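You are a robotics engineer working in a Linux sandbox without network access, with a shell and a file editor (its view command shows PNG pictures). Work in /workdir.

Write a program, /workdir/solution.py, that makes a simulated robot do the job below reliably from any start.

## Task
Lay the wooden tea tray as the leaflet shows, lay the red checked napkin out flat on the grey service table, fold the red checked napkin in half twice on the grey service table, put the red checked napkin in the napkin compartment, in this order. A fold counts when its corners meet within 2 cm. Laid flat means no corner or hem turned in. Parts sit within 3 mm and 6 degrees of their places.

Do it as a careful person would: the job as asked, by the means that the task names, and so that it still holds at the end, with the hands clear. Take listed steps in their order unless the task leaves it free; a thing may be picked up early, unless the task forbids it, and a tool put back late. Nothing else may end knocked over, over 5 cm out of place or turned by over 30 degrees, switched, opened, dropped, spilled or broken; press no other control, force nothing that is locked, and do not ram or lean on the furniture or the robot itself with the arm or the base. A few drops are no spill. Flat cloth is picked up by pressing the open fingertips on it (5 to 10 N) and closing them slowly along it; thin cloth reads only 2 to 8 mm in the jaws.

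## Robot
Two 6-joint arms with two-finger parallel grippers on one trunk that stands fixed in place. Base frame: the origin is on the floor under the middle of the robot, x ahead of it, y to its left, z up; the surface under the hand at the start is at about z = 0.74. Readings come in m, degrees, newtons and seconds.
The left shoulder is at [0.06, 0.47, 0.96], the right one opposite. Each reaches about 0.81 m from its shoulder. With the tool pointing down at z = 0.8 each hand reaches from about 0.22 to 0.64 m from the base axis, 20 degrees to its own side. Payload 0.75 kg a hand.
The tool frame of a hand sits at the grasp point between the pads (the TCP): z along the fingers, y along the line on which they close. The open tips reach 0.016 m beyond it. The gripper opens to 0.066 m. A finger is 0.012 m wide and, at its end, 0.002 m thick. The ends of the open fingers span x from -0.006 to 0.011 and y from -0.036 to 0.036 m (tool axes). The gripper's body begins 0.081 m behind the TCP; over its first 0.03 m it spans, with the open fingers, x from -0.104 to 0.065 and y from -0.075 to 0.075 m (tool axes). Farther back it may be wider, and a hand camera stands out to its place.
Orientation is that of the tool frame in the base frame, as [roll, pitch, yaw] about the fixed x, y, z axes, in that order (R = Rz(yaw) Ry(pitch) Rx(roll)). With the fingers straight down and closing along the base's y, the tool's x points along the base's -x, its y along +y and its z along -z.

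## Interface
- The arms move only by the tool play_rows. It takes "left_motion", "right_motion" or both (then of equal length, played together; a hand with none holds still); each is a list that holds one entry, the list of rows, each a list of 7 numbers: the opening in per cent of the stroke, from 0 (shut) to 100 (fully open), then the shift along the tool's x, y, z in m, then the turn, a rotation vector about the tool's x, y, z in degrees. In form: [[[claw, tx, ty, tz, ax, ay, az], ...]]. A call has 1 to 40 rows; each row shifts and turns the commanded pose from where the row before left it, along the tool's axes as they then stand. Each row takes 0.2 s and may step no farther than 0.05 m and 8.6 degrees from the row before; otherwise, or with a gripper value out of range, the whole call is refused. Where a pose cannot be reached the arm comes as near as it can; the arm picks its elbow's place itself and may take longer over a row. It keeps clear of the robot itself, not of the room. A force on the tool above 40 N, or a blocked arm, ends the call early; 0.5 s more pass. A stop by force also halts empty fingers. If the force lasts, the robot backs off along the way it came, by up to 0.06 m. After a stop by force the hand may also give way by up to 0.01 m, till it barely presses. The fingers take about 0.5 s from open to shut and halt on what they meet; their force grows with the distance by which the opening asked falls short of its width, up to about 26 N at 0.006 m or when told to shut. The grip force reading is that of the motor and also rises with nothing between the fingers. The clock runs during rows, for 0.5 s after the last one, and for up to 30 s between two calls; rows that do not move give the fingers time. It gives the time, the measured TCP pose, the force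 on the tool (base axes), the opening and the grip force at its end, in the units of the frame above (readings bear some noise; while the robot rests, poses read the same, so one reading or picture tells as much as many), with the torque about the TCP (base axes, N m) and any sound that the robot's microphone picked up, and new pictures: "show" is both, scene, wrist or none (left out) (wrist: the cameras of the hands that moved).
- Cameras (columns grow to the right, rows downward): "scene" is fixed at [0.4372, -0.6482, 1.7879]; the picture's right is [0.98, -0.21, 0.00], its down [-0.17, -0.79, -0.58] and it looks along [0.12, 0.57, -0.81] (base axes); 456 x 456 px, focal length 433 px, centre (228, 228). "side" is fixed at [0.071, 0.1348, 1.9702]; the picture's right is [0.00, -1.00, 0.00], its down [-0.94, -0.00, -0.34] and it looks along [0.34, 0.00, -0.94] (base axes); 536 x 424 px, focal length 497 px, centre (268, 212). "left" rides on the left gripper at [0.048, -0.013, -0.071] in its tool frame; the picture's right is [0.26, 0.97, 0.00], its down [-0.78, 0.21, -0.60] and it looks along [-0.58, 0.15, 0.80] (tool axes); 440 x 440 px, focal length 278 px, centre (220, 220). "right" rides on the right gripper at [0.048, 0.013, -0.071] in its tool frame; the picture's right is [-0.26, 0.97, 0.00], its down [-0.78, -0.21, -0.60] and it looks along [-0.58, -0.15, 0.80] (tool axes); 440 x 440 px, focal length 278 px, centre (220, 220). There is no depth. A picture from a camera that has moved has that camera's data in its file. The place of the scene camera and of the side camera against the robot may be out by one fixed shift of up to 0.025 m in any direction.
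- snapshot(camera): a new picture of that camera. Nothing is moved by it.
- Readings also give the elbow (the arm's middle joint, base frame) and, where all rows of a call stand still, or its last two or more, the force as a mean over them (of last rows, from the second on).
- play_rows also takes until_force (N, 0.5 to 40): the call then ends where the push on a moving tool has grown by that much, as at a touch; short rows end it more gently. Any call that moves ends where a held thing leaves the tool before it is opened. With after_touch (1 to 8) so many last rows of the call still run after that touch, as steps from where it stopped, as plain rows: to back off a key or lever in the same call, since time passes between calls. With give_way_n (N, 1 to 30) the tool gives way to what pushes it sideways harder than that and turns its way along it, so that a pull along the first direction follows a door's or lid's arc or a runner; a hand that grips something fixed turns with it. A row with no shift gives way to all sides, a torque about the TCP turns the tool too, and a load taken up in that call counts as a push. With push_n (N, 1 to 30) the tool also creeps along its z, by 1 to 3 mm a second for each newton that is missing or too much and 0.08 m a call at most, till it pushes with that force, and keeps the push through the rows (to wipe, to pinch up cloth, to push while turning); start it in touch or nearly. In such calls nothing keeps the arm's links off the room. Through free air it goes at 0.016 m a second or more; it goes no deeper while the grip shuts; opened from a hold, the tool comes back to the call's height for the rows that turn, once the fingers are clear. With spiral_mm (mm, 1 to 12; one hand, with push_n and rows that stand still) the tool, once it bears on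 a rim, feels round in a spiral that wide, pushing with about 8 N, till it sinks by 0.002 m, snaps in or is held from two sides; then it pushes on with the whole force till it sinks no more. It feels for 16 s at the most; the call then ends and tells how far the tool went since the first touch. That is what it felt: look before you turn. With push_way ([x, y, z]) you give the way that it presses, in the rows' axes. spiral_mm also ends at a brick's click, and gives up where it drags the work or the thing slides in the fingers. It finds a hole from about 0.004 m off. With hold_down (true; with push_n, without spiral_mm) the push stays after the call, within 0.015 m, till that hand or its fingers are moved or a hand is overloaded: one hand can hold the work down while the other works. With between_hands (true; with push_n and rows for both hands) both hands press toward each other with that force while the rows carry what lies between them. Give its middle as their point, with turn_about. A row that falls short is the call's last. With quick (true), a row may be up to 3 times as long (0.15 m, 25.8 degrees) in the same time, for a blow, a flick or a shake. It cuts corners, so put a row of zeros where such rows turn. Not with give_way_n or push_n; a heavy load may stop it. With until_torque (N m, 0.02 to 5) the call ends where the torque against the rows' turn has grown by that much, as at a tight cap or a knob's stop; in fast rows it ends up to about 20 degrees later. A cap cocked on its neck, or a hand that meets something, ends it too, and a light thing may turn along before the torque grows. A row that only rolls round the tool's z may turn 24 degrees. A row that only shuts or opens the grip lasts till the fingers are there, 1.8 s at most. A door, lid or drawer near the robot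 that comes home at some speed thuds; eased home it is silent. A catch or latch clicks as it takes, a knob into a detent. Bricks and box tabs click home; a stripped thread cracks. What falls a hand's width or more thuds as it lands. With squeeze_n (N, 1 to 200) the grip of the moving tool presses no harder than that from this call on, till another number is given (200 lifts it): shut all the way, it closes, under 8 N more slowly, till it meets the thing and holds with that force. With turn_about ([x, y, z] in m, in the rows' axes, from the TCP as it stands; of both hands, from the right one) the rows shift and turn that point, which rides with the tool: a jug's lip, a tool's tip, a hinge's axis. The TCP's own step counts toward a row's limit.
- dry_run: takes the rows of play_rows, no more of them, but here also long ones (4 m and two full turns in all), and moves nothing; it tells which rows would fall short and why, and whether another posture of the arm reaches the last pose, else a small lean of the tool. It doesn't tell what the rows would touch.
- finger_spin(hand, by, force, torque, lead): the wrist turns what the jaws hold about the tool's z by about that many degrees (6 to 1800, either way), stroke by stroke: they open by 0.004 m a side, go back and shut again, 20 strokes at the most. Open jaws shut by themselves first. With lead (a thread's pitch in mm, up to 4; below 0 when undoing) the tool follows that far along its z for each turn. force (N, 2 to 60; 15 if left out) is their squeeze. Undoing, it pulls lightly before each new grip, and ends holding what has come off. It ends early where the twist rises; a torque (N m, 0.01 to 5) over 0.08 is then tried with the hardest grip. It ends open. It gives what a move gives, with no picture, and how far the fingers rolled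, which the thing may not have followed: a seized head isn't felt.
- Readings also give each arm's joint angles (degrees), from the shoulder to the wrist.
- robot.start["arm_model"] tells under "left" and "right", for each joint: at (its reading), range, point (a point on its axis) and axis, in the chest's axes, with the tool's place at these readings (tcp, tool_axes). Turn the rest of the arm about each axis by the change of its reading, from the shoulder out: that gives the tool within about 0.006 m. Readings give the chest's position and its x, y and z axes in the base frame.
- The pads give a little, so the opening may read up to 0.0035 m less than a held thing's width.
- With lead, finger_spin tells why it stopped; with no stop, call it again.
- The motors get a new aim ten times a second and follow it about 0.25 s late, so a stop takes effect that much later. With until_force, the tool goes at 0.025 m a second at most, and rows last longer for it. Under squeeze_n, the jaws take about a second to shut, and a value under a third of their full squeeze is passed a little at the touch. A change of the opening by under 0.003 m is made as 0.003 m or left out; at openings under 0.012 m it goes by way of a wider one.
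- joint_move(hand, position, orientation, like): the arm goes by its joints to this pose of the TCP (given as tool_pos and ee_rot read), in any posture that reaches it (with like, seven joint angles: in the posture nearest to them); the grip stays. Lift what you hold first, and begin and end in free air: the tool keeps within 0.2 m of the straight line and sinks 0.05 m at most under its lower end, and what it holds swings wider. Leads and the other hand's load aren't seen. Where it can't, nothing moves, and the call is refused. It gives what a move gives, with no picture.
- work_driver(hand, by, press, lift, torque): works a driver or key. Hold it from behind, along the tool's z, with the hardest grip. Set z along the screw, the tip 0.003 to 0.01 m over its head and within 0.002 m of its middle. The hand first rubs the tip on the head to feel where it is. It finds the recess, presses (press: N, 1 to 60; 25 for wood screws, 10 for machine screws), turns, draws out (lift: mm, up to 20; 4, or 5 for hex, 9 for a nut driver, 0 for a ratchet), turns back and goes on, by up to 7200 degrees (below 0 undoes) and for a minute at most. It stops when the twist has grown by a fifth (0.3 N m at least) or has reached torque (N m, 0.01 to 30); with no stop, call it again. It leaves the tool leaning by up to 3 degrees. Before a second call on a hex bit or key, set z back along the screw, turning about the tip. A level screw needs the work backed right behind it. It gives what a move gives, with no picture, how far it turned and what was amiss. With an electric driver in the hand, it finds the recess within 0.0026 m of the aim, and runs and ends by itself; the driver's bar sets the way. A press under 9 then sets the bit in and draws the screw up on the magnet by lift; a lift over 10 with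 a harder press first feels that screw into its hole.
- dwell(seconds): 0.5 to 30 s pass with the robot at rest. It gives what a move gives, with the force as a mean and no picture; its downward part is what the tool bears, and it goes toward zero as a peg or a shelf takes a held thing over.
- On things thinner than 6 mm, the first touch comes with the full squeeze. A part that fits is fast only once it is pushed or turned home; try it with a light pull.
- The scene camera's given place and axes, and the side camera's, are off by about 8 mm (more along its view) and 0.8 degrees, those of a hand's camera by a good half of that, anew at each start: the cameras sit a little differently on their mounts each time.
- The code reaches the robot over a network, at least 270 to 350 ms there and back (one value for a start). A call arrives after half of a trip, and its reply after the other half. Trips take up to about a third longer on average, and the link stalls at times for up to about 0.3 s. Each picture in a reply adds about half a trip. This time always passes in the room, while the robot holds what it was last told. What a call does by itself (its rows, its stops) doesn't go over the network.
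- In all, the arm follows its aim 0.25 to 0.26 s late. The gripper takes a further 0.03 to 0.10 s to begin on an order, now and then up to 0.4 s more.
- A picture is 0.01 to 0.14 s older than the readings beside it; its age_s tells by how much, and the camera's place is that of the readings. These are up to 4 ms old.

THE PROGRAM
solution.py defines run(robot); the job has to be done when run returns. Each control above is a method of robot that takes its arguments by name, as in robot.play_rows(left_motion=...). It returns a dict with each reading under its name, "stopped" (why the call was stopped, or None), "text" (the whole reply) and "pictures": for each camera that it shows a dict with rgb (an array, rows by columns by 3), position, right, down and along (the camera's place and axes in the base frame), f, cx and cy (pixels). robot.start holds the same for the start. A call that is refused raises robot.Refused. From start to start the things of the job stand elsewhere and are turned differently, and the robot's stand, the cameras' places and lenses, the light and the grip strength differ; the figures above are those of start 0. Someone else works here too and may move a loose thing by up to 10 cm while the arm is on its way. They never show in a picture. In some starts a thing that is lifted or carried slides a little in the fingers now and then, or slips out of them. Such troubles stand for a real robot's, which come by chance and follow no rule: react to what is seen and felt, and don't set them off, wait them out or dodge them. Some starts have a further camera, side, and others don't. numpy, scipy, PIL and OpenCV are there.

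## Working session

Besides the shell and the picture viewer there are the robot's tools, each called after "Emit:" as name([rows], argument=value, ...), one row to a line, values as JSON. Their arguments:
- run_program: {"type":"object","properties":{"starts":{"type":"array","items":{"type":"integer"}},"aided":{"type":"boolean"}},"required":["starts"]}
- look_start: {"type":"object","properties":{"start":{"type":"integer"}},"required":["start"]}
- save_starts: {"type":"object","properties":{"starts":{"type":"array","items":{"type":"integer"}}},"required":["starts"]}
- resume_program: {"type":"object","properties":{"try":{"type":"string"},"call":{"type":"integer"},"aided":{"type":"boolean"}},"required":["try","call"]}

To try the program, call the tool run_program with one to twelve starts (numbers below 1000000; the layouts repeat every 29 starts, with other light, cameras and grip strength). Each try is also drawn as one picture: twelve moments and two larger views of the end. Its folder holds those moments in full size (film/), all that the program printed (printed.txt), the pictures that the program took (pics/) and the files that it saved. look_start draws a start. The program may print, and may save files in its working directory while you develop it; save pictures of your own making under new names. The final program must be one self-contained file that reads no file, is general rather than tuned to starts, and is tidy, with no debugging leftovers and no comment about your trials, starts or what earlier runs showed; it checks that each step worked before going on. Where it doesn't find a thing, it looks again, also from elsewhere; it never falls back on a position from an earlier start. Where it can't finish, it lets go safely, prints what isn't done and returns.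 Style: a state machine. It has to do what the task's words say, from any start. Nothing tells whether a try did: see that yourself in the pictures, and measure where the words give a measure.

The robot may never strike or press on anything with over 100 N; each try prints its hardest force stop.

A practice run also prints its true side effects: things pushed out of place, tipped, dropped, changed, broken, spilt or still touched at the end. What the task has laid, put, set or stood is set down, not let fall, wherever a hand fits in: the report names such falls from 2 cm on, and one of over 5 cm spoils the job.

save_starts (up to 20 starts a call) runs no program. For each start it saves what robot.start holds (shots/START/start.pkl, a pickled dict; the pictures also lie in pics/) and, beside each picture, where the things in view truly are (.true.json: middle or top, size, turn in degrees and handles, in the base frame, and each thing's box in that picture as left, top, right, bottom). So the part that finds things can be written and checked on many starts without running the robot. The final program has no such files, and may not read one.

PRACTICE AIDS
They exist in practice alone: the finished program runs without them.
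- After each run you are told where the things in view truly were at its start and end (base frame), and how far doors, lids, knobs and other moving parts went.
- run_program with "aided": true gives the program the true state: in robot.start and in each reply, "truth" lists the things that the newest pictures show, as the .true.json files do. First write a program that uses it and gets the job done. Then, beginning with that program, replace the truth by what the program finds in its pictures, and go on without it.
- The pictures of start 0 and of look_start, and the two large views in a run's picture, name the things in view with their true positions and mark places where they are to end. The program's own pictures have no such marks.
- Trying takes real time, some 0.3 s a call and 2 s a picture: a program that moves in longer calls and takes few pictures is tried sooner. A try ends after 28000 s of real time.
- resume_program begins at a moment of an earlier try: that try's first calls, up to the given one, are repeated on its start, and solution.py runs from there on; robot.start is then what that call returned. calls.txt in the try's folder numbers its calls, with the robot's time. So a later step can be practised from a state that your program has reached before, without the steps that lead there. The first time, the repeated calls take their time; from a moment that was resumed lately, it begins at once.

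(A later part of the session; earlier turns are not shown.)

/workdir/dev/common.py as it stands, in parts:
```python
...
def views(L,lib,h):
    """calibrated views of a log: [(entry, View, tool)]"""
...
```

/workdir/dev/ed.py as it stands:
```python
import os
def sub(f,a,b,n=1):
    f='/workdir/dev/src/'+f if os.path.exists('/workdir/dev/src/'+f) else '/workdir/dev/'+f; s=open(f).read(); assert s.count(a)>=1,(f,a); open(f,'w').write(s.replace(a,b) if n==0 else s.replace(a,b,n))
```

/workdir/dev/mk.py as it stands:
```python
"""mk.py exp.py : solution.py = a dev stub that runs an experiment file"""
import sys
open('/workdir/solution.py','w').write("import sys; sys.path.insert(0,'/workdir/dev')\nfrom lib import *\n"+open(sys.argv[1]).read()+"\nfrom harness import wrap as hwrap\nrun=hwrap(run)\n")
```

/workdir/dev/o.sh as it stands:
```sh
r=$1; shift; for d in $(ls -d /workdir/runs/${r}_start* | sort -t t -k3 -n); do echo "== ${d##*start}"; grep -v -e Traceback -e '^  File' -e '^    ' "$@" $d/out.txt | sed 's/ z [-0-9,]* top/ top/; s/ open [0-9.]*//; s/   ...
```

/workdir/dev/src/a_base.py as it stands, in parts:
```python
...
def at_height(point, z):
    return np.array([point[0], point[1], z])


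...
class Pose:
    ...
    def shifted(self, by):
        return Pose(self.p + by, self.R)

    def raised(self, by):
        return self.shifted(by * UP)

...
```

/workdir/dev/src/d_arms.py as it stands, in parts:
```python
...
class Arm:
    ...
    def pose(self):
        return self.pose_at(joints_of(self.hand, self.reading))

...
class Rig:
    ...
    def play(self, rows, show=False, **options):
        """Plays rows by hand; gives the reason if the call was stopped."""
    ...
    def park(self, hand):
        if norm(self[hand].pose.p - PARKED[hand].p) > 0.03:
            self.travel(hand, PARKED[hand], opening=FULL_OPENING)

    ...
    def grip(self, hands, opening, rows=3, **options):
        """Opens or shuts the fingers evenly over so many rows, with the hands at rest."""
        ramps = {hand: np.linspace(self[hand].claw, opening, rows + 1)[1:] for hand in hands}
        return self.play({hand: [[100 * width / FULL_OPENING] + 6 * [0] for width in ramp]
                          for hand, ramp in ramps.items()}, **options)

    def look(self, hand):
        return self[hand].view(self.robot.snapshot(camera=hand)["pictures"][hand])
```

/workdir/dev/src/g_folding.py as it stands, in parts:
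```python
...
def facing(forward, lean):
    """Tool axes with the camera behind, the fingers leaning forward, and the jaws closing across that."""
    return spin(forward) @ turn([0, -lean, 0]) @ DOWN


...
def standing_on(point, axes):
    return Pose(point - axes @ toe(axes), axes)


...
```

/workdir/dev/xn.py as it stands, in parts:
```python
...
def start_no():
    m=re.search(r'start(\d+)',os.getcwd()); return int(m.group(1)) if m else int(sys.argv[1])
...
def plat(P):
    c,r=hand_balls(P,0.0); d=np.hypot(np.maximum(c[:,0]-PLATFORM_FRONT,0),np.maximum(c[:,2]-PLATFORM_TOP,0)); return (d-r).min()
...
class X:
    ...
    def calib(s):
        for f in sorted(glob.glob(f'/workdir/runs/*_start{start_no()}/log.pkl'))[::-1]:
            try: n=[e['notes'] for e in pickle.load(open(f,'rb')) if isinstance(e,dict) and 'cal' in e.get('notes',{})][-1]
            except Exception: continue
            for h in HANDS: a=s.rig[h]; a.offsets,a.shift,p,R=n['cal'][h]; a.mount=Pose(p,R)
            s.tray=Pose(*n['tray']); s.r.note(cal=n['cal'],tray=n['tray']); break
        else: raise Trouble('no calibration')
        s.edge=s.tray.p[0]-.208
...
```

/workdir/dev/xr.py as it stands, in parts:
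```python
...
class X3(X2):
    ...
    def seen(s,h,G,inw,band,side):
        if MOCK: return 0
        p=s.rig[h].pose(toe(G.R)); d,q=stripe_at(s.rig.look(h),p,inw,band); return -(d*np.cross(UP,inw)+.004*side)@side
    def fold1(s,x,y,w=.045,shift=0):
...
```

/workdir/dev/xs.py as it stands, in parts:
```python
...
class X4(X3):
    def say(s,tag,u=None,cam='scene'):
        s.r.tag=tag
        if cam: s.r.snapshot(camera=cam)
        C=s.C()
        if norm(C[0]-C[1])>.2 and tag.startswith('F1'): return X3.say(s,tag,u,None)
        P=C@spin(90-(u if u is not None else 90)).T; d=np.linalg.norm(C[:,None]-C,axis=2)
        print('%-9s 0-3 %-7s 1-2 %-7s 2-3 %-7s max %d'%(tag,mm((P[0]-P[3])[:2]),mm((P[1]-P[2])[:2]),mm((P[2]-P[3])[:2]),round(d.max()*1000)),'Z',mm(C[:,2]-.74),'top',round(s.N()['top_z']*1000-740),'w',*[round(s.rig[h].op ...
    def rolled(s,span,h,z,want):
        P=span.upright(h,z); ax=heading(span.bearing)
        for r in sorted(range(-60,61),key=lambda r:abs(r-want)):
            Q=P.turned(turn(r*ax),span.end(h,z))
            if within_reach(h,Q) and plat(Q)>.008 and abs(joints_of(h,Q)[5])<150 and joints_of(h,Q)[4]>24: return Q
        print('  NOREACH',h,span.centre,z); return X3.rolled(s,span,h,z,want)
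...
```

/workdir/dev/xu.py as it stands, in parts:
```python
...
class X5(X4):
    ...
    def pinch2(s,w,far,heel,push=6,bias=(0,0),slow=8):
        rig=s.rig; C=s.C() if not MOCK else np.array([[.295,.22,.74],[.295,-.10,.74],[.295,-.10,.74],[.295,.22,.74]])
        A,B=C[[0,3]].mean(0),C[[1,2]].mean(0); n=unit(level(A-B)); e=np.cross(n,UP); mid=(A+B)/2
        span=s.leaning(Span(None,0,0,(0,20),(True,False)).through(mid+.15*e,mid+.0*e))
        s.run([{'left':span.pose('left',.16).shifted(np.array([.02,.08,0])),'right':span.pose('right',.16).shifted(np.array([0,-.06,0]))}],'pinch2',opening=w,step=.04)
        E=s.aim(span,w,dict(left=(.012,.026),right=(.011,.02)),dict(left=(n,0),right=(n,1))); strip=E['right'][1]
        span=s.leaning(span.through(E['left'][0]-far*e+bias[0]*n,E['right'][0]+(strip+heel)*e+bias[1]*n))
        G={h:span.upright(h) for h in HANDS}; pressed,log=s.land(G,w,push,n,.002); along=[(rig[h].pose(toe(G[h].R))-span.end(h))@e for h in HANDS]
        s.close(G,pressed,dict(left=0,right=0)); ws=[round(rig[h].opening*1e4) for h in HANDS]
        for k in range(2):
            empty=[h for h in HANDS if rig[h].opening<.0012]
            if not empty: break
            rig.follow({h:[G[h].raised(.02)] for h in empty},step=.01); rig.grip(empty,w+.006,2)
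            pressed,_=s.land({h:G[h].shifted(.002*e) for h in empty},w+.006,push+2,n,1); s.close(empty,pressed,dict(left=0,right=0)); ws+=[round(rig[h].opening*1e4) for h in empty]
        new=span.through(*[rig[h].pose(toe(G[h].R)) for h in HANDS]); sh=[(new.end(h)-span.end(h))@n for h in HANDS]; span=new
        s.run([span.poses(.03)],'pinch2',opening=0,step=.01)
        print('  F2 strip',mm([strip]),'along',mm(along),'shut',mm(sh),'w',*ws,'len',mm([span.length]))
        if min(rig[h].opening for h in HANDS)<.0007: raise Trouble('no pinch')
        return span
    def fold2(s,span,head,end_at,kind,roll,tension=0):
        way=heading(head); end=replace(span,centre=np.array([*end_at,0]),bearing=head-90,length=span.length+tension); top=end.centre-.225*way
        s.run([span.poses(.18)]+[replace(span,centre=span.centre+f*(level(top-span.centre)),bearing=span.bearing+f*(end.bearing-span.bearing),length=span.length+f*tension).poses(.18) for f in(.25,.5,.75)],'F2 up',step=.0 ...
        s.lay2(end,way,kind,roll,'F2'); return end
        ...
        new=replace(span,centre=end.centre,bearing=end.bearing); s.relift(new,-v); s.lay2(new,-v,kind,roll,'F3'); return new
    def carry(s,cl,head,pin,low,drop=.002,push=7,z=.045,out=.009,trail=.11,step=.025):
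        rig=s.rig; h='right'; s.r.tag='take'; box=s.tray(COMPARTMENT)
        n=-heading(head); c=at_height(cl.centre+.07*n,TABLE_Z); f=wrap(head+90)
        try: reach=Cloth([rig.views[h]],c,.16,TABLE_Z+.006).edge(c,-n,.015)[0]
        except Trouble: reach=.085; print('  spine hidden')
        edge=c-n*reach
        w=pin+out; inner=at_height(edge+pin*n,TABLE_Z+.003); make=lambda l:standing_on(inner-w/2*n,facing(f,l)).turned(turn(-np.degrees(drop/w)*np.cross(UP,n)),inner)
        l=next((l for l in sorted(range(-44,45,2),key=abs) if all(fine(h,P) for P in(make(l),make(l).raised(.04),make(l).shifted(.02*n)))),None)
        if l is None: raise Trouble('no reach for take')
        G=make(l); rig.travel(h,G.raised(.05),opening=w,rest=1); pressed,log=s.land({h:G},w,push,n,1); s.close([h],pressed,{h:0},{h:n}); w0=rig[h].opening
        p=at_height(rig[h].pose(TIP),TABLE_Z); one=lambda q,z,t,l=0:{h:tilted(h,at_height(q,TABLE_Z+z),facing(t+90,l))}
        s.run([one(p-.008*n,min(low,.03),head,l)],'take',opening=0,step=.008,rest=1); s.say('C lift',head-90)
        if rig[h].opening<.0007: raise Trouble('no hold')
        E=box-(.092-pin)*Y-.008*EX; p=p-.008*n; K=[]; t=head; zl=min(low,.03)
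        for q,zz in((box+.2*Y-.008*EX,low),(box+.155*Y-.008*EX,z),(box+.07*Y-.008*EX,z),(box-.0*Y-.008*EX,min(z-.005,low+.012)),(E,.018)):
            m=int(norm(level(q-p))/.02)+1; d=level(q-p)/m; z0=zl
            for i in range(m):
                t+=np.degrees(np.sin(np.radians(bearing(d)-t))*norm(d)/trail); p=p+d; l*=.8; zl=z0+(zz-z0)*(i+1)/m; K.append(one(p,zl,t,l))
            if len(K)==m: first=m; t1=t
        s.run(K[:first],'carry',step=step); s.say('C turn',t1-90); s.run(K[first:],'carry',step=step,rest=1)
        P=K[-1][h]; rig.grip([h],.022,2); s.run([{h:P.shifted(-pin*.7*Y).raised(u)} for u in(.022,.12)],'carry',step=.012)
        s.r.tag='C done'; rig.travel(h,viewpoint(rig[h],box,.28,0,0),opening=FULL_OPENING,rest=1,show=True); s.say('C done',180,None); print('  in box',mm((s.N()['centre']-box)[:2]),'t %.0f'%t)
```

Emit:
run_program(starts=[8,9,15,17,21,25,37,38,44,46,50,54], aided=true)

```text
start 8: the program ran to its end; ended at 150 s after 65 calls; force stops 0; side effects: none; picture: runs/028_start8/film.png
truly, at the start (base frame, m): small steel teapot middle [0.56, 0.443, 0.78], turned 32.0 degrees; tea infuser middle [0.292, 0.388, 0.764], turned -69.0 degrees; teapot lid middle [0.387, 0.442, 0.755], turned -68.0 degrees; clay cup middle [0.42, 0.318, 0.771], turned -158.0 degrees; red checked napkin middle [0.433, 0.08, 0.741], its own corners [[0.254, 0.235, 0.741], [0.279, -0.087, 0.741], [0.601, -0.069, 0.744], [0.576, 0.253, 0.741]], 100% lying open; grey service table top [0.52, 0.04, 0.74], turned -90.0 degrees; napkin compartment top [0.319, -0.305, 0.746], turned -90.0 degrees; wooden tea tray middle [0.388, -0.305, 0.753], turned -90.0 degrees
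truly, at the end (base frame, m): small steel teapot middle [0.56, 0.443, 0.78], turned 32.0 degrees; tea infuser middle [0.292, 0.388, 0.764], turned -69.0 degrees; teapot lid middle [0.387, 0.442, 0.755], turned -68.0 degrees; clay cup middle [0.42, 0.318, 0.771], turned -158.0 degrees; red checked napkin middle [0.318, -0.301, 0.751], its own corners [[0.414, -0.231, 0.747], [0.398, -0.247, 0.749], [0.385, -0.225, 0.749], [0.404, -0.228, 0.748]], 26% lying open; grey service table top [0.52, 0.04, 0.74], turned -90.0 degrees; napkin compartment top [0.319, -0.305, 0.746], turned -90.0 degrees; wooden tea tray middle [0.388, -0.305, 0.753], turned -90.0 degrees
  in box 0,5 t 268 | real 467

start 9: the program ran to its end; ended at 162 s after 68 calls; force stops 0; side effects: none; picture: runs/028_start9/film.png
truly, at the start (base frame, m): small steel teapot middle [0.533, 0.534, 0.78], turned -125.0 degrees; tea infuser middle [0.425, 0.307, 0.764], turned 35.0 degrees; teapot lid middle [0.285, 0.337, 0.755], turned 0.0 degrees; clay cup middle [0.36, 0.516, 0.771], turned 153.0 degrees; red checked napkin middle [0.439, 0.065, 0.74], its own corners [[0.236, 0.186, 0.741], [0.317, -0.126, 0.741], [0.631, -0.052, 0.741], [0.55, 0.261, 0.741]], 100% lying open; grey service table top [0.57, 0.09, 0.74], turned -90.0 degrees; napkin compartment top [0.369, -0.255, 0.746], turned -90.0 degrees; wooden tea tray middle [0.438, -0.255, 0.753], turned -90.0 degrees
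truly, at the end (base frame, m): small steel teapot middle [0.533, 0.534, 0.78], turned -125.0 degrees; tea infuser middle [0.425, 0.307, 0.764], turned 35.0 degrees; teapot lid middle [0.285, 0.337, 0.755], turned 0.0 degrees; clay cup middle [0.36, 0.516, 0.771], turned 153.0 degrees; red checked napkin middle [0.364, -0.254, 0.75], its own corners [[0.433, -0.175, 0.747], [0.463, -0.198, 0.747], [0.444, -0.177, 0.748], [0.434, -0.178, 0.747]], 28% lying open; grey service table top [0.57, 0.09, 0.74], turned -90.0 degrees; napkin compartment top [0.369, -0.255, 0.746], turned -90.0 degrees; wooden tea tray middle [0.438, -0.255, 0.753], turned -90.0 degrees
  in box -4,0 t 268 | real 495

start 15: the program ran to its end; ended at 159 s after 66 calls; force stops 0; side effects: none; picture: runs/028_start15/film.png
truly, at the start (base frame, m): small steel teapot middle [0.591, 0.38, 0.78], turned -140.0 degrees; tea infuser middle [0.345, 0.328, 0.764], turned -103.0 degrees; teapot lid middle [0.457, 0.404, 0.755], turned -177.0 degrees; clay cup middle [0.439, 0.546, 0.771], turned 44.0 degrees; red checked napkin middle [0.467, 0.069, 0.74], its own corners [[0.267, 0.196, 0.741], [0.339, -0.119, 0.741], [0.655, -0.053, 0.746], [0.583, 0.262, 0.741]], 100% lying open; grey service table top [0.57, 0.09, 0.74], turned -90.0 degrees; napkin compartment top [0.369, -0.255, 0.746], turned -90.0 degrees; wooden tea tray middle [0.438, -0.255, 0.753], turned -90.0 degrees
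truly, at the end (base frame, m): small steel teapot middle [0.591, 0.38, 0.78], turned -140.0 degrees; tea infuser middle [0.345, 0.328, 0.764], turned -103.0 degrees; teapot lid middle [0.457, 0.404, 0.755], turned -177.0 degrees; clay cup middle [0.439, 0.546, 0.771], turned 44.0 degrees; red checked napkin middle [0.375, -0.252, 0.75], its own corners [[0.469, -0.185, 0.764], [0.445, -0.194, 0.75], [0.443, -0.176, 0.749], [0.465, -0.184, 0.757]], 28% lying open; grey service table top [0.57, 0.09, 0.74], turned -90.0 degrees; napkin compartment top [0.369, -0.255, 0.746], turned -90.0 degrees; wooden tea tray middle [0.438, -0.255, 0.753], turned -90.0 degrees; tea tray leaflet middle [0.745, -0.227, 0.873], turned -87.0 degrees
  in box 7,5 t 268 | real 504

start 17: the program ran to its end; ended at 154 s after 61 calls; force stops 0; side effects: none; picture: runs/028_start17/film.png
truly, at the start (base frame, m): small steel teapot middle [0.604, 0.325, 0.78], turned -82.0 degrees; tea infuser middle [0.387, 0.353, 0.764], turned -89.0 degrees; teapot lid middle [0.368, 0.518, 0.755], turned 15.0 degrees; clay cup middle [0.497, 0.596, 0.771], turned 27.0 degrees; red checked napkin middle [0.412, 0.103, 0.74], its own corners [[0.209, 0.225, 0.74], [0.289, -0.088, 0.741], [0.604, -0.014, 0.741], [0.523, 0.299, 0.741]], 100% lying open; grey service table top [0.57, 0.09, 0.74], turned -90.0 degrees; napkin compartment top [0.369, -0.255, 0.746], turned -90.0 degrees; wooden tea tray middle [0.438, -0.255, 0.753], turned -90.0 degrees
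truly, at the end (base frame, m): small steel teapot middle [0.604, 0.325, 0.78], turned -82.0 degrees; tea infuser middle [0.387, 0.353, 0.764], turned -89.0 degrees; teapot lid middle [0.368, 0.518, 0.755], turned 15.0 degrees; clay cup middle [0.497, 0.596, 0.771], turned 27.0 degrees; red checked napkin middle [0.363, -0.249, 0.752], its own corners [[0.437, -0.165, 0.747], [0.445, -0.197, 0.747], [0.431, -0.167, 0.749], [0.434, -0.168, 0.748]], 26% lying open; grey service table top [0.57, 0.09, 0.74], turned -90.0 degrees; napkin compartment top [0.369, -0.255, 0.746], turned -90.0 degrees; wooden tea tray middle [0.438, -0.255, 0.753], turned -90.0 degrees
  in box -7,5 t 268 | real 490

start 21: the program ran to its end; ended at 181 s after 73 calls; force stops 0; side effects: none; picture: runs/028_start21/film.png
truly, at the start (base frame, m): small steel teapot middle [0.552, 0.508, 0.78], turned -7.0 degrees; tea infuser middle [0.471, 0.34, 0.764], turned 47.0 degrees; teapot lid middle [0.632, 0.29, 0.755], turned 68.0 degrees; clay cup middle [0.289, 0.48, 0.771], turned 123.0 degrees; red checked napkin middle [0.453, 0.127, 0.74], its own corners [[0.279, 0.287, 0.741], [0.294, -0.035, 0.741], [0.617, -0.027, 0.741], [0.602, 0.296, 0.741]], 100% lying open; grey service table top [0.57, 0.09, 0.74], turned -90.0 degrees; napkin compartment top [0.369, -0.255, 0.746], turned -90.0 degrees; wooden tea tray middle [0.438, -0.255, 0.753], turned -90.0 degrees
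truly, at the end (base frame, m): small steel teapot middle [0.552, 0.508, 0.78], turned -7.0 degrees; tea infuser middle [0.471, 0.34, 0.764], turned 47.0 degrees; teapot lid middle [0.632, 0.29, 0.755], turned 68.0 degrees; clay cup middle [0.289, 0.48, 0.771], turned 123.0 degrees; red checked napkin middle [0.359, -0.26, 0.753], its own corners [[0.417, -0.17, 0.747], [0.45, -0.215, 0.748], [0.449, -0.218, 0.747], [0.412, -0.153, 0.747]], 27% lying open; grey service table top [0.57, 0.09, 0.74], turned -90.0 degrees; napkin compartment top [0.369, -0.255, 0.746], turned -90.0 degrees; wooden tea tray middle [0.438, -0.255, 0.753], turned -90.0 degrees
  in box -11,-3 t 268 | real 564

start 25: the program ran to its end; ended at 182 s after 75 calls; force stops 0; side effects: none; picture: runs/028_start25/film.png
truly, at the start (base frame, m): small steel teapot middle [0.621, 0.435, 0.78], turned 65.0 degrees; tea infuser middle [0.486, 0.322, 0.764], turned 172.0 degrees; teapot lid middle [0.316, 0.312, 0.755], turned 99.0 degrees; clay cup middle [0.493, 0.578, 0.771], turned -99.0 degrees; red checked napkin middle [0.468, 0.088, 0.74], its own corners [[0.337, 0.285, 0.741], [0.276, -0.033, 0.741], [0.592, -0.1, 0.741], [0.653, 0.217, 0.741]], 100% lying open; grey service table top [0.57, 0.09, 0.74], turned -90.0 degrees; napkin compartment top [0.369, -0.255, 0.746], turned -90.0 degrees; wooden tea tray middle [0.438, -0.255, 0.753], turned -90.0 degrees
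truly, at the end (base frame, m): small steel teapot middle [0.621, 0.435, 0.78], turned 65.0 degrees; tea infuser middle [0.486, 0.322, 0.764], turned 172.0 degrees; teapot lid middle [0.316, 0.312, 0.755], turned 99.0 degrees; clay cup middle [0.493, 0.578, 0.771], turned -99.0 degrees; red checked napkin middle [0.36, -0.261, 0.756], its own corners [[0.401, -0.16, 0.747], [0.464, -0.236, 0.748], [0.464, -0.227, 0.747], [0.4, -0.173, 0.748]], 24% lying open; grey service table top [0.57, 0.09, 0.74], turned -90.0 degrees; napkin compartment top [0.369, -0.255, 0.746], turned -90.0 degrees; wooden tea tray middle [0.438, -0.255, 0.753], turned -90.0 degrees
  in box -8,-2 t 268 | real 561

start 37: the program ran to its end; ended at 172 s after 69 calls; force stops 0; side effects: none; picture: runs/028_start37/film.png
truly, at the start (base frame, m): small steel teapot middle [0.56, 0.443, 0.78], turned 32.0 degrees; tea infuser middle [0.292, 0.388, 0.764], turned -69.0 degrees; teapot lid middle [0.387, 0.442, 0.755], turned -68.0 degrees; clay cup middle [0.42, 0.318, 0.771], turned -158.0 degrees; red checked napkin middle [0.433, 0.08, 0.741], its own corners [[0.254, 0.235, 0.741], [0.279, -0.087, 0.741], [0.601, -0.069, 0.744], [0.576, 0.253, 0.741]], 100% lying open; grey service table top [0.52, 0.04, 0.74], turned -90.0 degrees; napkin compartment top [0.319, -0.305, 0.746], turned -90.0 degrees; wooden tea tray middle [0.388, -0.305, 0.753], turned -90.0 degrees
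truly, at the end (base frame, m): small steel teapot middle [0.56, 0.443, 0.78], turned 32.0 degrees; tea infuser middle [0.292, 0.388, 0.764], turned -69.0 degrees; teapot lid middle [0.387, 0.442, 0.755], turned -68.0 degrees; clay cup middle [0.42, 0.318, 0.771], turned -158.0 degrees; red checked napkin middle [0.311, -0.3, 0.749], its own corners [[0.389, -0.217, 0.747], [0.387, -0.234, 0.75], [0.383, -0.216, 0.749], [0.373, -0.214, 0.748]], 27% lying open; grey service table top [0.52, 0.04, 0.74], turned -90.0 degrees; napkin compartment top [0.319, -0.305, 0.746], turned -90.0 degrees; wooden tea tray middle [0.388, -0.305, 0.753], turned -90.0 degrees
  in box -8,5 t 268 | real 541

start 38: the program ran to its end; ended at 158 s after 64 calls; force stops 0; side effects: none; picture: runs/028_start38/film.png
truly, at the start (base frame, m): small steel teapot middle [0.533, 0.534, 0.78], turned -125.0 degrees; tea infuser middle [0.425, 0.307, 0.764], turned 35.0 degrees; teapot lid middle [0.285, 0.337, 0.755], turned 0.0 degrees; clay cup middle [0.36, 0.516, 0.771], turned 153.0 degrees; red checked napkin middle [0.439, 0.065, 0.74], its own corners [[0.236, 0.186, 0.741], [0.317, -0.126, 0.741], [0.631, -0.052, 0.741], [0.55, 0.261, 0.741]], 100% lying open; grey service table top [0.57, 0.09, 0.74], turned -90.0 degrees; napkin compartment top [0.369, -0.255, 0.746], turned -90.0 degrees; wooden tea tray middle [0.438, -0.255, 0.753], turned -90.0 degrees
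truly, at the end (base frame, m): small steel teapot middle [0.533, 0.534, 0.78], turned -125.0 degrees; tea infuser middle [0.425, 0.307, 0.764], turned 35.0 degrees; teapot lid middle [0.285, 0.337, 0.755], turned 0.0 degrees; clay cup middle [0.36, 0.516, 0.771], turned 153.0 degrees; red checked napkin middle [0.366, -0.248, 0.75], its own corners [[0.468, -0.186, 0.747], [0.443, -0.189, 0.75], [0.442, -0.175, 0.748], [0.449, -0.177, 0.747]], 27% lying open; grey service table top [0.57, 0.09, 0.74], turned -90.0 degrees; napkin compartment top [0.369, -0.255, 0.746], turned -90.0 degrees; wooden tea tray middle [0.438, -0.255, 0.753], turned -90.0 degrees
  in box -4,7 t 268 | real 503

start 44: the program ran to its end; ended at 169 s after 70 calls; force stops 0; side effects: none; picture: runs/028_start44/film.png
truly, at the start (base frame, m): small steel teapot middle [0.591, 0.38, 0.78], turned -140.0 degrees; tea infuser middle [0.345, 0.328, 0.764], turned -103.0 degrees; teapot lid middle [0.457, 0.404, 0.755], turned -177.0 degrees; clay cup middle [0.439, 0.546, 0.771], turned 44.0 degrees; red checked napkin middle [0.467, 0.069, 0.74], its own corners [[0.267, 0.196, 0.741], [0.339, -0.119, 0.741], [0.655, -0.053, 0.746], [0.583, 0.262, 0.741]], 100% lying open; grey service table top [0.57, 0.09, 0.74], turned -90.0 degrees; napkin compartment top [0.369, -0.255, 0.746], turned -90.0 degrees; wooden tea tray middle [0.438, -0.255, 0.753], turned -90.0 degrees
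truly, at the end (base frame, m): small steel teapot middle [0.591, 0.38, 0.78], turned -140.0 degrees; tea infuser middle [0.345, 0.328, 0.764], turned -103.0 degrees; teapot lid middle [0.457, 0.404, 0.755], turned -177.0 degrees; clay cup middle [0.439, 0.546, 0.771], turned 44.0 degrees; red checked napkin middle [0.357, -0.261, 0.75], its own corners [[0.437, -0.187, 0.747], [0.436, -0.19, 0.748], [0.435, -0.176, 0.747], [0.414, -0.181, 0.747]], 27% lying open; grey service table top [0.57, 0.09, 0.74], turned -90.0 degrees; napkin compartment top [0.369, -0.255, 0.746], turned -90.0 degrees; wooden tea tray middle [0.438, -0.255, 0.753], turned -90.0 degrees; tea tray leaflet middle [0.745, -0.227, 0.873], turned -87.0 degrees
  in box -12,-4 t 268 | real 528

start 46: the program ran to its end; ended at 168 s after 65 calls; force stops 0; side effects: none; picture: runs/028_start46/film.png
truly, at the start (base frame, m): small steel teapot middle [0.604, 0.325, 0.78], turned -82.0 degrees; tea infuser middle [0.387, 0.353, 0.764], turned -89.0 degrees; teapot lid middle [0.368, 0.518, 0.755], turned 15.0 degrees; clay cup middle [0.497, 0.596, 0.771], turned 27.0 degrees; red checked napkin middle [0.412, 0.103, 0.74], its own corners [[0.209, 0.225, 0.74], [0.289, -0.088, 0.741], [0.604, -0.014, 0.741], [0.523, 0.299, 0.741]], 100% lying open; grey service table top [0.57, 0.09, 0.74], turned -90.0 degrees; napkin compartment top [0.369, -0.255, 0.746], turned -90.0 degrees; wooden tea tray middle [0.438, -0.255, 0.753], turned -90.0 degrees
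truly, at the end (base frame, m): small steel teapot middle [0.604, 0.325, 0.78], turned -82.0 degrees; tea infuser middle [0.387, 0.353, 0.764], turned -89.0 degrees; teapot lid middle [0.368, 0.518, 0.755], turned 15.0 degrees; clay cup middle [0.497, 0.596, 0.771], turned 27.0 degrees; red checked napkin middle [0.358, -0.248, 0.751], its own corners [[0.467, -0.18, 0.747], [0.429, -0.186, 0.749], [0.414, -0.17, 0.749], [0.448, -0.178, 0.748]], 28% lying open; grey service table top [0.57, 0.09, 0.74], turned -90.0 degrees; napkin compartment top [0.369, -0.255, 0.746], turned -90.0 degrees; wooden tea tray middle [0.438, -0.255, 0.753], turned -90.0 degrees
  in box -13,5 t 268 | real 524

start 50: the program ran to its end; ended at 174 s after 70 calls; force stops 0; side effects: none; picture: runs/028_start50/film.png
truly, at the start (base frame, m): small steel teapot middle [0.552, 0.508, 0.78], turned -7.0 degrees; tea infuser middle [0.471, 0.34, 0.764], turned 47.0 degrees; teapot lid middle [0.632, 0.29, 0.755], turned 68.0 degrees; clay cup middle [0.289, 0.48, 0.771], turned 123.0 degrees; red checked napkin middle [0.453, 0.127, 0.74], its own corners [[0.279, 0.287, 0.741], [0.294, -0.035, 0.741], [0.617, -0.027, 0.741], [0.602, 0.296, 0.741]], 100% lying open; grey service table top [0.57, 0.09, 0.74], turned -90.0 degrees; napkin compartment top [0.369, -0.255, 0.746], turned -90.0 degrees; wooden tea tray middle [0.438, -0.255, 0.753], turned -90.0 degrees; tea tray leaflet middle [0.768, 0.002, 0.873], turned -86.0 degrees
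truly, at the end (base frame, m): small steel teapot middle [0.552, 0.508, 0.78], turned -7.0 degrees; tea infuser middle [0.471, 0.34, 0.764], turned 47.0 degrees; teapot lid middle [0.632, 0.29, 0.755], turned 68.0 degrees; clay cup middle [0.289, 0.48, 0.771], turned 123.0 degrees; red checked napkin middle [0.362, -0.259, 0.751], its own corners [[0.443, -0.188, 0.747], [0.444, -0.188, 0.749], [0.437, -0.175, 0.747], [0.429, -0.189, 0.748]], 26% lying open; grey service table top [0.57, 0.09, 0.74], turned -90.0 degrees; napkin compartment top [0.369, -0.255, 0.746], turned -90.0 degrees; wooden tea tray middle [0.438, -0.255, 0.753], turned -90.0 degrees
  in box -9,-2 t 268 | real 577

start 54: the program ran to its end; ended at 157 s after 61 calls; force stops 0; side effects: none; picture: runs/028_start54/film.png
truly, at the start (base frame, m): small steel teapot middle [0.621, 0.435, 0.78], turned 65.0 degrees; tea infuser middle [0.486, 0.322, 0.764], turned 172.0 degrees; teapot lid middle [0.316, 0.312, 0.755], turned 99.0 degrees; clay cup middle [0.493, 0.578, 0.771], turned -99.0 degrees; red checked napkin middle [0.468, 0.088, 0.74], its own corners [[0.337, 0.285, 0.741], [0.276, -0.033, 0.741], [0.592, -0.1, 0.741], [0.653, 0.217, 0.741]], 100% lying open; grey service table top [0.57, 0.09, 0.74], turned -90.0 degrees; napkin compartment top [0.369, -0.255, 0.746], turned -90.0 degrees; wooden tea tray middle [0.438, -0.255, 0.753], turned -90.0 degrees
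truly, at the end (base frame, m): small steel teapot middle [0.621, 0.435, 0.78], turned 65.0 degrees; tea infuser middle [0.486, 0.322, 0.764], turned 172.0 degrees; teapot lid middle [0.316, 0.312, 0.755], turned 99.0 degrees; clay cup middle [0.493, 0.578, 0.771], turned -99.0 degrees; red checked napkin middle [0.371, -0.25, 0.749], its own corners [[0.463, -0.173, 0.747], [0.44, -0.183, 0.75], [0.437, -0.17, 0.749], [0.453, -0.173, 0.748]], 28% lying open; grey service table top [0.57, 0.09, 0.74], turned -90.0 degrees; napkin compartment top [0.369, -0.255, 0.746], turned -90.0 degrees; wooden tea tray middle [0.438, -0.255, 0.753], turned -90.0 degrees
  in box 3,9 t 268 | real 501
```

```bash
cd /workdir; sh dev/o.sh 028 -e '  F1 geo' -e '^C lift' -e '^C turn' | sed 's/ top [0-9]*//; s/0-3 //; s/ 1-2 / | /; s/ 2-3 / | /; s/ w *$//' | awk '/^F1 done/{sub(/ w .*/,"")} {print}'
```

```text
== 8
B tension 0 low 0.015
F1 done -4,7 | -2,6
 F2 strip 16 along 1,1 shut -2,4 w 42 44 len 144
hang 0,-2 | 12,1 | 25,5 max 38 Z 4,10,1,3 w 18 40
F2 done -6,-13 | -6,-2 | 4,-6 max 14 Z 1,4,3,2
 ! again 9 []
 again at -1 -2 w 22 31
 ! relift 9 []
hang -14,-3 | -3,-9 | 2,18 max 27 Z 6,17,9,7 w 22 30
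 ! F3 28 ["right handan: row 4 (row 4: the arm would meet the robot's body; short by 0"]
F3 done -5,-10 | -7,-8 | 4,19 max 30 Z 1,3,3,1
C done -3,-10 | -22,-13 | 3,19 max 30 Z 7,9,9,8
 in box 0,5 t 268
== 9
C tension 0 low 0.015
F1 done -4,6 | -2,7
 F2 strip 16 along -1,1 shut -2,4 w 64 36 len 140
hang 0,-1 | -2,-5 | 26,3 max 28 Z 12,24,8,10 w 16 32
F2 done -4,-10 | -12,-4 | 8,-19 max 23 Z 1,2,1,1
 ! again 7 []
 again at -5 -5 w 16 24
 ! relift 7 []
hang -25,1 | 0,-17 | 4,-9 max 49 Z 8,36,16,17 w 16 24
F3 done 3,4 | -20,-18 | 4,-13 max 40 Z 1,1,2,1
C done 3,1 | -21,-19 | 1,-10 max 38 Z 7,7,8,7
 in box -4,0 t 268
== 15
B tension 0.005 low 0.015
F1 done -4,7 | 0,7
 F2 strip 16 along 1,1 shut -5,3 w 51 45 len 145
hang 0,-3 | -1,0 | 27,16 max 33 Z 11,18,12,10 w 16 38
F2 done -9,-18 | -1,-7 | 0,10 max 29 Z 1,4,2,1
 again at -6 0 w 26 42
hang -4,-7 | -7,16 | 31,31 max 64 Z 6,26,15,8 w 22 42
F3 done -2,-12 | -6,2 | 3,25 max 39 Z 1,4,2,1
C done -1,-4 | -18,-2 | 8,22 max 31 Z 24,10,9,17
 in box 7,5 t 268
== 17
C tension 0.005 low 0.015
F1 done -4,8 | -2,7
 F2 strip 14 along 0,1 shut 0,3 w 42 34 len 145
hang -1,2 | -1,15 | 20,6 max 29 Z 14,17,12,13 w 17 25
F2 done -9,-15 | -3,6 | 3,-12 max 17 Z 1,3,2,1
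 ! again 10 []
 again at 1 -8 w 17 20
 ! relift 10 []
hang 0,2 | 5,-13 | 2,3 max 53 Z 8,59,16,17 w 17 20
F3 done 4,2 | -34,-13 | 4,-1 max 38 Z 1,3,2,1
C done 3,-3 | -30,-14 | 1,3 max 33 Z 7,7,9,8
 in box -7,5 t 268
== 21
B tension 0 low 0.03
F1 done -6,5 | -1,6
 F2 strip 15 along -1,0 shut -1,-1 w 43 11 24 len 138
hang -28,0 | 0,-1 | 49,-60 max 110 Z 1,50,48,1 w 16 24
F2 done -16,-15 | -1,-1 | -58,-69 max 92 Z 1,1,1,1
 ! again 11 []
 ! again 11 []
 ! again 6 []
 again at -3 -4 w 19 19
 ! relift 6 []
hang -58,18 | 0,7 | 28,-46 max 114 Z 1,41,41,1 w 19 19
F3 done -24,7 | 1,-1 | -59,-56 max 81 Z 1,2,1,1
C done -17,-5 | 3,-1 | -65,-37 max 75 Z 7,8,7,7
 in box -11,-3 t 268
== 25
C tension 0 low 0.03
F1 done -4,8 | -1,7
 F2 strip 15 along -2,1 shut -1,4 w 42 6 39 len 137
hang -11,1 | 1,9 | 41,-59 max 88 Z 1,37,38,1 w 18 18
F2 done -1,-2 | 16,6 | -44,-82 max 93 Z 1,1,1,1
 ! again 10 []
 ! again 10 []
 ! again 7 []
 again at -7 11 w 30 27
 ! relift 7 []
hang 10,5 | 1,-3 | 20,-76 max 111 Z 1,73,67,9 w 30 27
F3 done 10,10 | -2,0 | -45,-84 max 110 Z 1,2,1,1
C done 13,-1 | -9,0 | -54,-64 max 99 Z 7,8,7,8
 in box -8,-2 t 268
== 37
B tension 0.005 low 0.03
F1 done -6,6 | -1,6
 F2 strip 15 along 1,1 shut 0,1 w 26 26 len 141
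hang 1,-11 | 0,0 | 15,-8 max 18 Z 10,16,12,11 w 26 26
 ! F2 36 ["right handan: row 3 (row 3: the arm would meet the robot's body; short by 0"]
F2 done -5,-15 | 1,-1 | 0,-14 max 16 Z 1,2,1,2
 again at -5 -4 w 22 26
hang -8,-9 | -1,8 | 13,-12 max 22 Z 8,17,11,12 w 22 26
 ! F3 36 ["right handan: row 3 (row 3: the arm would meet the robot's body; short by 0"]
F3 done -3,-15 | -10,-7 | 2,-16 max 24 Z 1,2,1,2
C done -3,-16 | -18,-4 | -2,-10 max 24 Z 7,10,9,8
 in box -8,5 t 268
== 38
C tension 0.005 low 0.03
F1 done -7,6 | -5,6
 F2 strip 12 along 0,-1 shut -2,1 w 46 36 len 142
hang 1,-10 | 1,-5 | 23,2 max 25 Z 9,15,9,10 w 16 32
F2 done -2,-14 | -2,-4 | 7,-12 max 17 Z 1,3,2,2
 again at -6 0 w 34 24
hang -26,-6 | 1,-2 | 10,8 max 41 Z 7,20,16,13 w 32 23
F3 done -5,-21 | -6,-7 | 2,3 max 25 Z 1,3,2,1
C done -9,-19 | -14,-1 | 2,7 max 28 Z 7,10,8,7
 in box -4,7 t 268
== 44
B tension 0 low 0.015
F1 done -3,7 | -2,7
 F2 strip 15 along 1,3 shut 1,0 w 32 36 len 137
hang -9,-3 | -1,3 | 14,-13 max 25 Z 7,14,8,8 w 29 34
F2 done -9,-16 | -4,2 | 3,-22 max 22 Z 1,2,1,1
 again at -5 -5 w 33 25
hang -13,1 | 0,-2 | 1,-14 max 26 Z 4,17,10,10 w 33 24
F3 done -9,-20 | -6,-1 | 3,-20 max 22 Z 1,3,2,1
C done -6,-23 | -14,-1 | 5,-21 max 24 Z 7,8,7,7
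 in box -12,-4 t 268
== 46
C tension 0 low 0.015
F1 done -4,7 | -2,7
 F2 strip 15 along 1,1 shut 1,2 w 61 44 len 142
hang -1,-6 | 7,-11 | 27,14 max 38 Z 11,22,12,11 w 16 18
F2 done -6,-21 | -1,-2 | 6,6 max 30 Z 1,2,1,1
 ! again 5 []
 again at 1 -1 w 18 23
 ! relift 5 []
hang -21,-1 | 29,-10 | 0,32 max 57 Z 12,25,18,19 w 18 23
 ! F3 32 ["right handan: row 4 (row 4: the arm would meet the robot's body; short by 0"]
F3 done -3,-18 | -1,-9 | 4,33 max 52 Z 1,2,3,1
C done -2,-19 | -16,-15 | 8,34 max 54 Z 7,9,9,8
 in box -13,5 t 268
== 50
B tension 0.005 low 0.015
F1 done -5,6 | -2,5
 F2 strip 14 along 2,-1 shut -1,4 w 16 36 len 144
hang -1,-4 | 0,-4 | 12,13 max 22 Z 8,18,12,10 w 16 32
F2 done -1,-9 | -4,-7 | 8,-4 max 12 Z 1,3,3,2
 again at -12 -3 w 18 20
hang -19,-9 | -1,-12 | 11,1 max 33 Z 20,35,22,29 w 18 18
F3 done -4,-13 | -11,-7 | 14,-7 max 19 Z 1,3,1,2
C done 1,-14 | -13,-7 | 14,-8 max 16 Z 7,9,7,8
 in box -9,-2 t 268
== 54
C tension 0.005 low 0.015
F1 done -5,6 | -1,6
 F2 strip 15 along 2,-1 shut -4,3 w 47 26 len 143
hang -12,-10 | -1,-2 | 20,3 max 35 Z 22,25,17,18 w 18 23
F2 done -5,-11 | -1,0 | 8,-12 max 14 Z 1,3,2,1
 again at -14 -5 w 21 34
hang -14,-9 | 6,-4 | -2,17 max 30 Z 18,29,22,26 w 21 34
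F3 done 2,-8 | -2,-6 | 4,16 max 24 Z 1,3,3,2
C done 0,-10 | -13,-3 | 3,16 max 26 Z 7,10,9,8
 in box 3,9 t 268
```

```bash
cd /workdir/dev; python3 - <<'E'
from ed import sub
sub('xs.py',"plat(Q)>.008","plat(Q)>.014")
sub('xu.py',"""; along=[(rig[h].pose(toe(G[h].R))-span.end(h))@e for h in HANDS]
""","""; along=[(rig[h].pose(toe(G[h].R))-span.end(h))@e for h in HANDS]
        off=[s.seen('left',G['left'],-e,(.006,.02),n),s.seen('right',G['right'],e,(.011-heel,.02-heel),n)]
""")
sub('xu.py',"        for k in range(2):\n            empty","        for k in range(0):\n            empty")
sub('xu.py',"'along',mm(along),","'land',log[-1],'seen',mm(off),'along',mm(along),")
sub('xu.py',"trail=.11,step=.025):","trail=.11,step=.025,spread=0):")
sub('xu.py',"""        P=K[-1][h]; rig.grip([h],.022,2); s.run([{h:P.shifted(-pin*.7*Y).raised(u)} for u in(.022,.12)],'carry',step=.012)
""","""        P=K[-1][h]; s.say('C low',180)
        if spread:
            G=standing_on(at_height(P(TIP),TABLE_Z+.009),facing(t+90,0)); rig.go(h,G.raised(-.003),step=.005,rest=1); pressed={'push_n':3,'push_way':(-G.R[2]).tolist()}
            rig.grip([h],0,2,**pressed); d=rig[h].pose.R.T@(-Y); ws=np.r_[0,np.linspace(.014,spread,5)]
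            rig.play({h:[[100*b/FULL_OPENING,*(0*d*(b-a)/2),0,0,0] for a,b in zip(ws,ws[1:])]},**pressed); s.run([{h:G.raised(u)} for u in(.03,.12)],'carry',step=.012)
        else: rig.grip([h],.022,2); s.run([{h:P.shifted(-pin*.7*Y).raised(u)} for u in(.022,.12)],'carry',step=.012)
""")
sub('xu.py',"s.say('C turn',t1-90); ","")
E
cat > e3.py <<'E'
from xu import X5,start_no,MOCK
STARTS=[8,9,15,17,21,25,37,38,44,46,50,54]
def run(robot):
    s=X5(robot); s.calib(); k=STARTS.index(start_no())
    bias=(0,.003,.006)[k%3]; spread=(.04,0,.055,.04)[k//3]; pin=(.034,.026,.034,.026)[k//3]; tight=s.tray.p[0]<.41; roll=(5,30)
    print('bias',bias,'spread',spread,'pin',pin)
    s.fold1(max(.44,s.edge+.18),.06,shift=-.0005)
    end=s.fold2(s.pinch2(.05,.01,-.0025,bias=(bias,-.001)),180,(.32 if tight else .335,.07),'B',roll,.006)
    s.rig.park('left'); s.rig.views['right']=s.rig.look('right')
    s.carry(end,180,pin,.015,spread=spread)
E
cat > p.sh <<'E'
sh /workdir/dev/o.sh "$@" -e '  F1 geo' | sed 's/ top [0-9]*//; s/0-3 //; s/ 1-2 / | /; s/ 2-3 / | /; s/ w *$//' | awk '/^F1 done/{sub(/ w .*/,"")} {print}'
E
python3 mk.py e3.py; for s in 8 17 ; do python3 mock.py $s | tail -1; grep -v -e '^F' -e '^C' -e '^hang' /tmp/mock/out.txt; done
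```

```text
calls 51 time 106.19999999999999
bias 0 spread 0.04 pin 0.034
  F1 geo 4 4 land 2,3 -1,-3 seen 0,0 w 20 20
  F2 strip 16 land 0,-2 seen 0,0 along -3,-2 shut 0,-2 w 20 20 len 145
  in box 115,386 t 268
calls 56 time 114.8
bias 0 spread 0 pin 0.026
  F1 geo 4 4 land 3,2 0,0 seen 0,0 w 20 20
  ! pinch2 11  []
  F2 strip 16 land 2,-1 seen 0,0 along -6,-1 shut 2,-1 w 20 20 len 142
  in box 42,357 t 268
```

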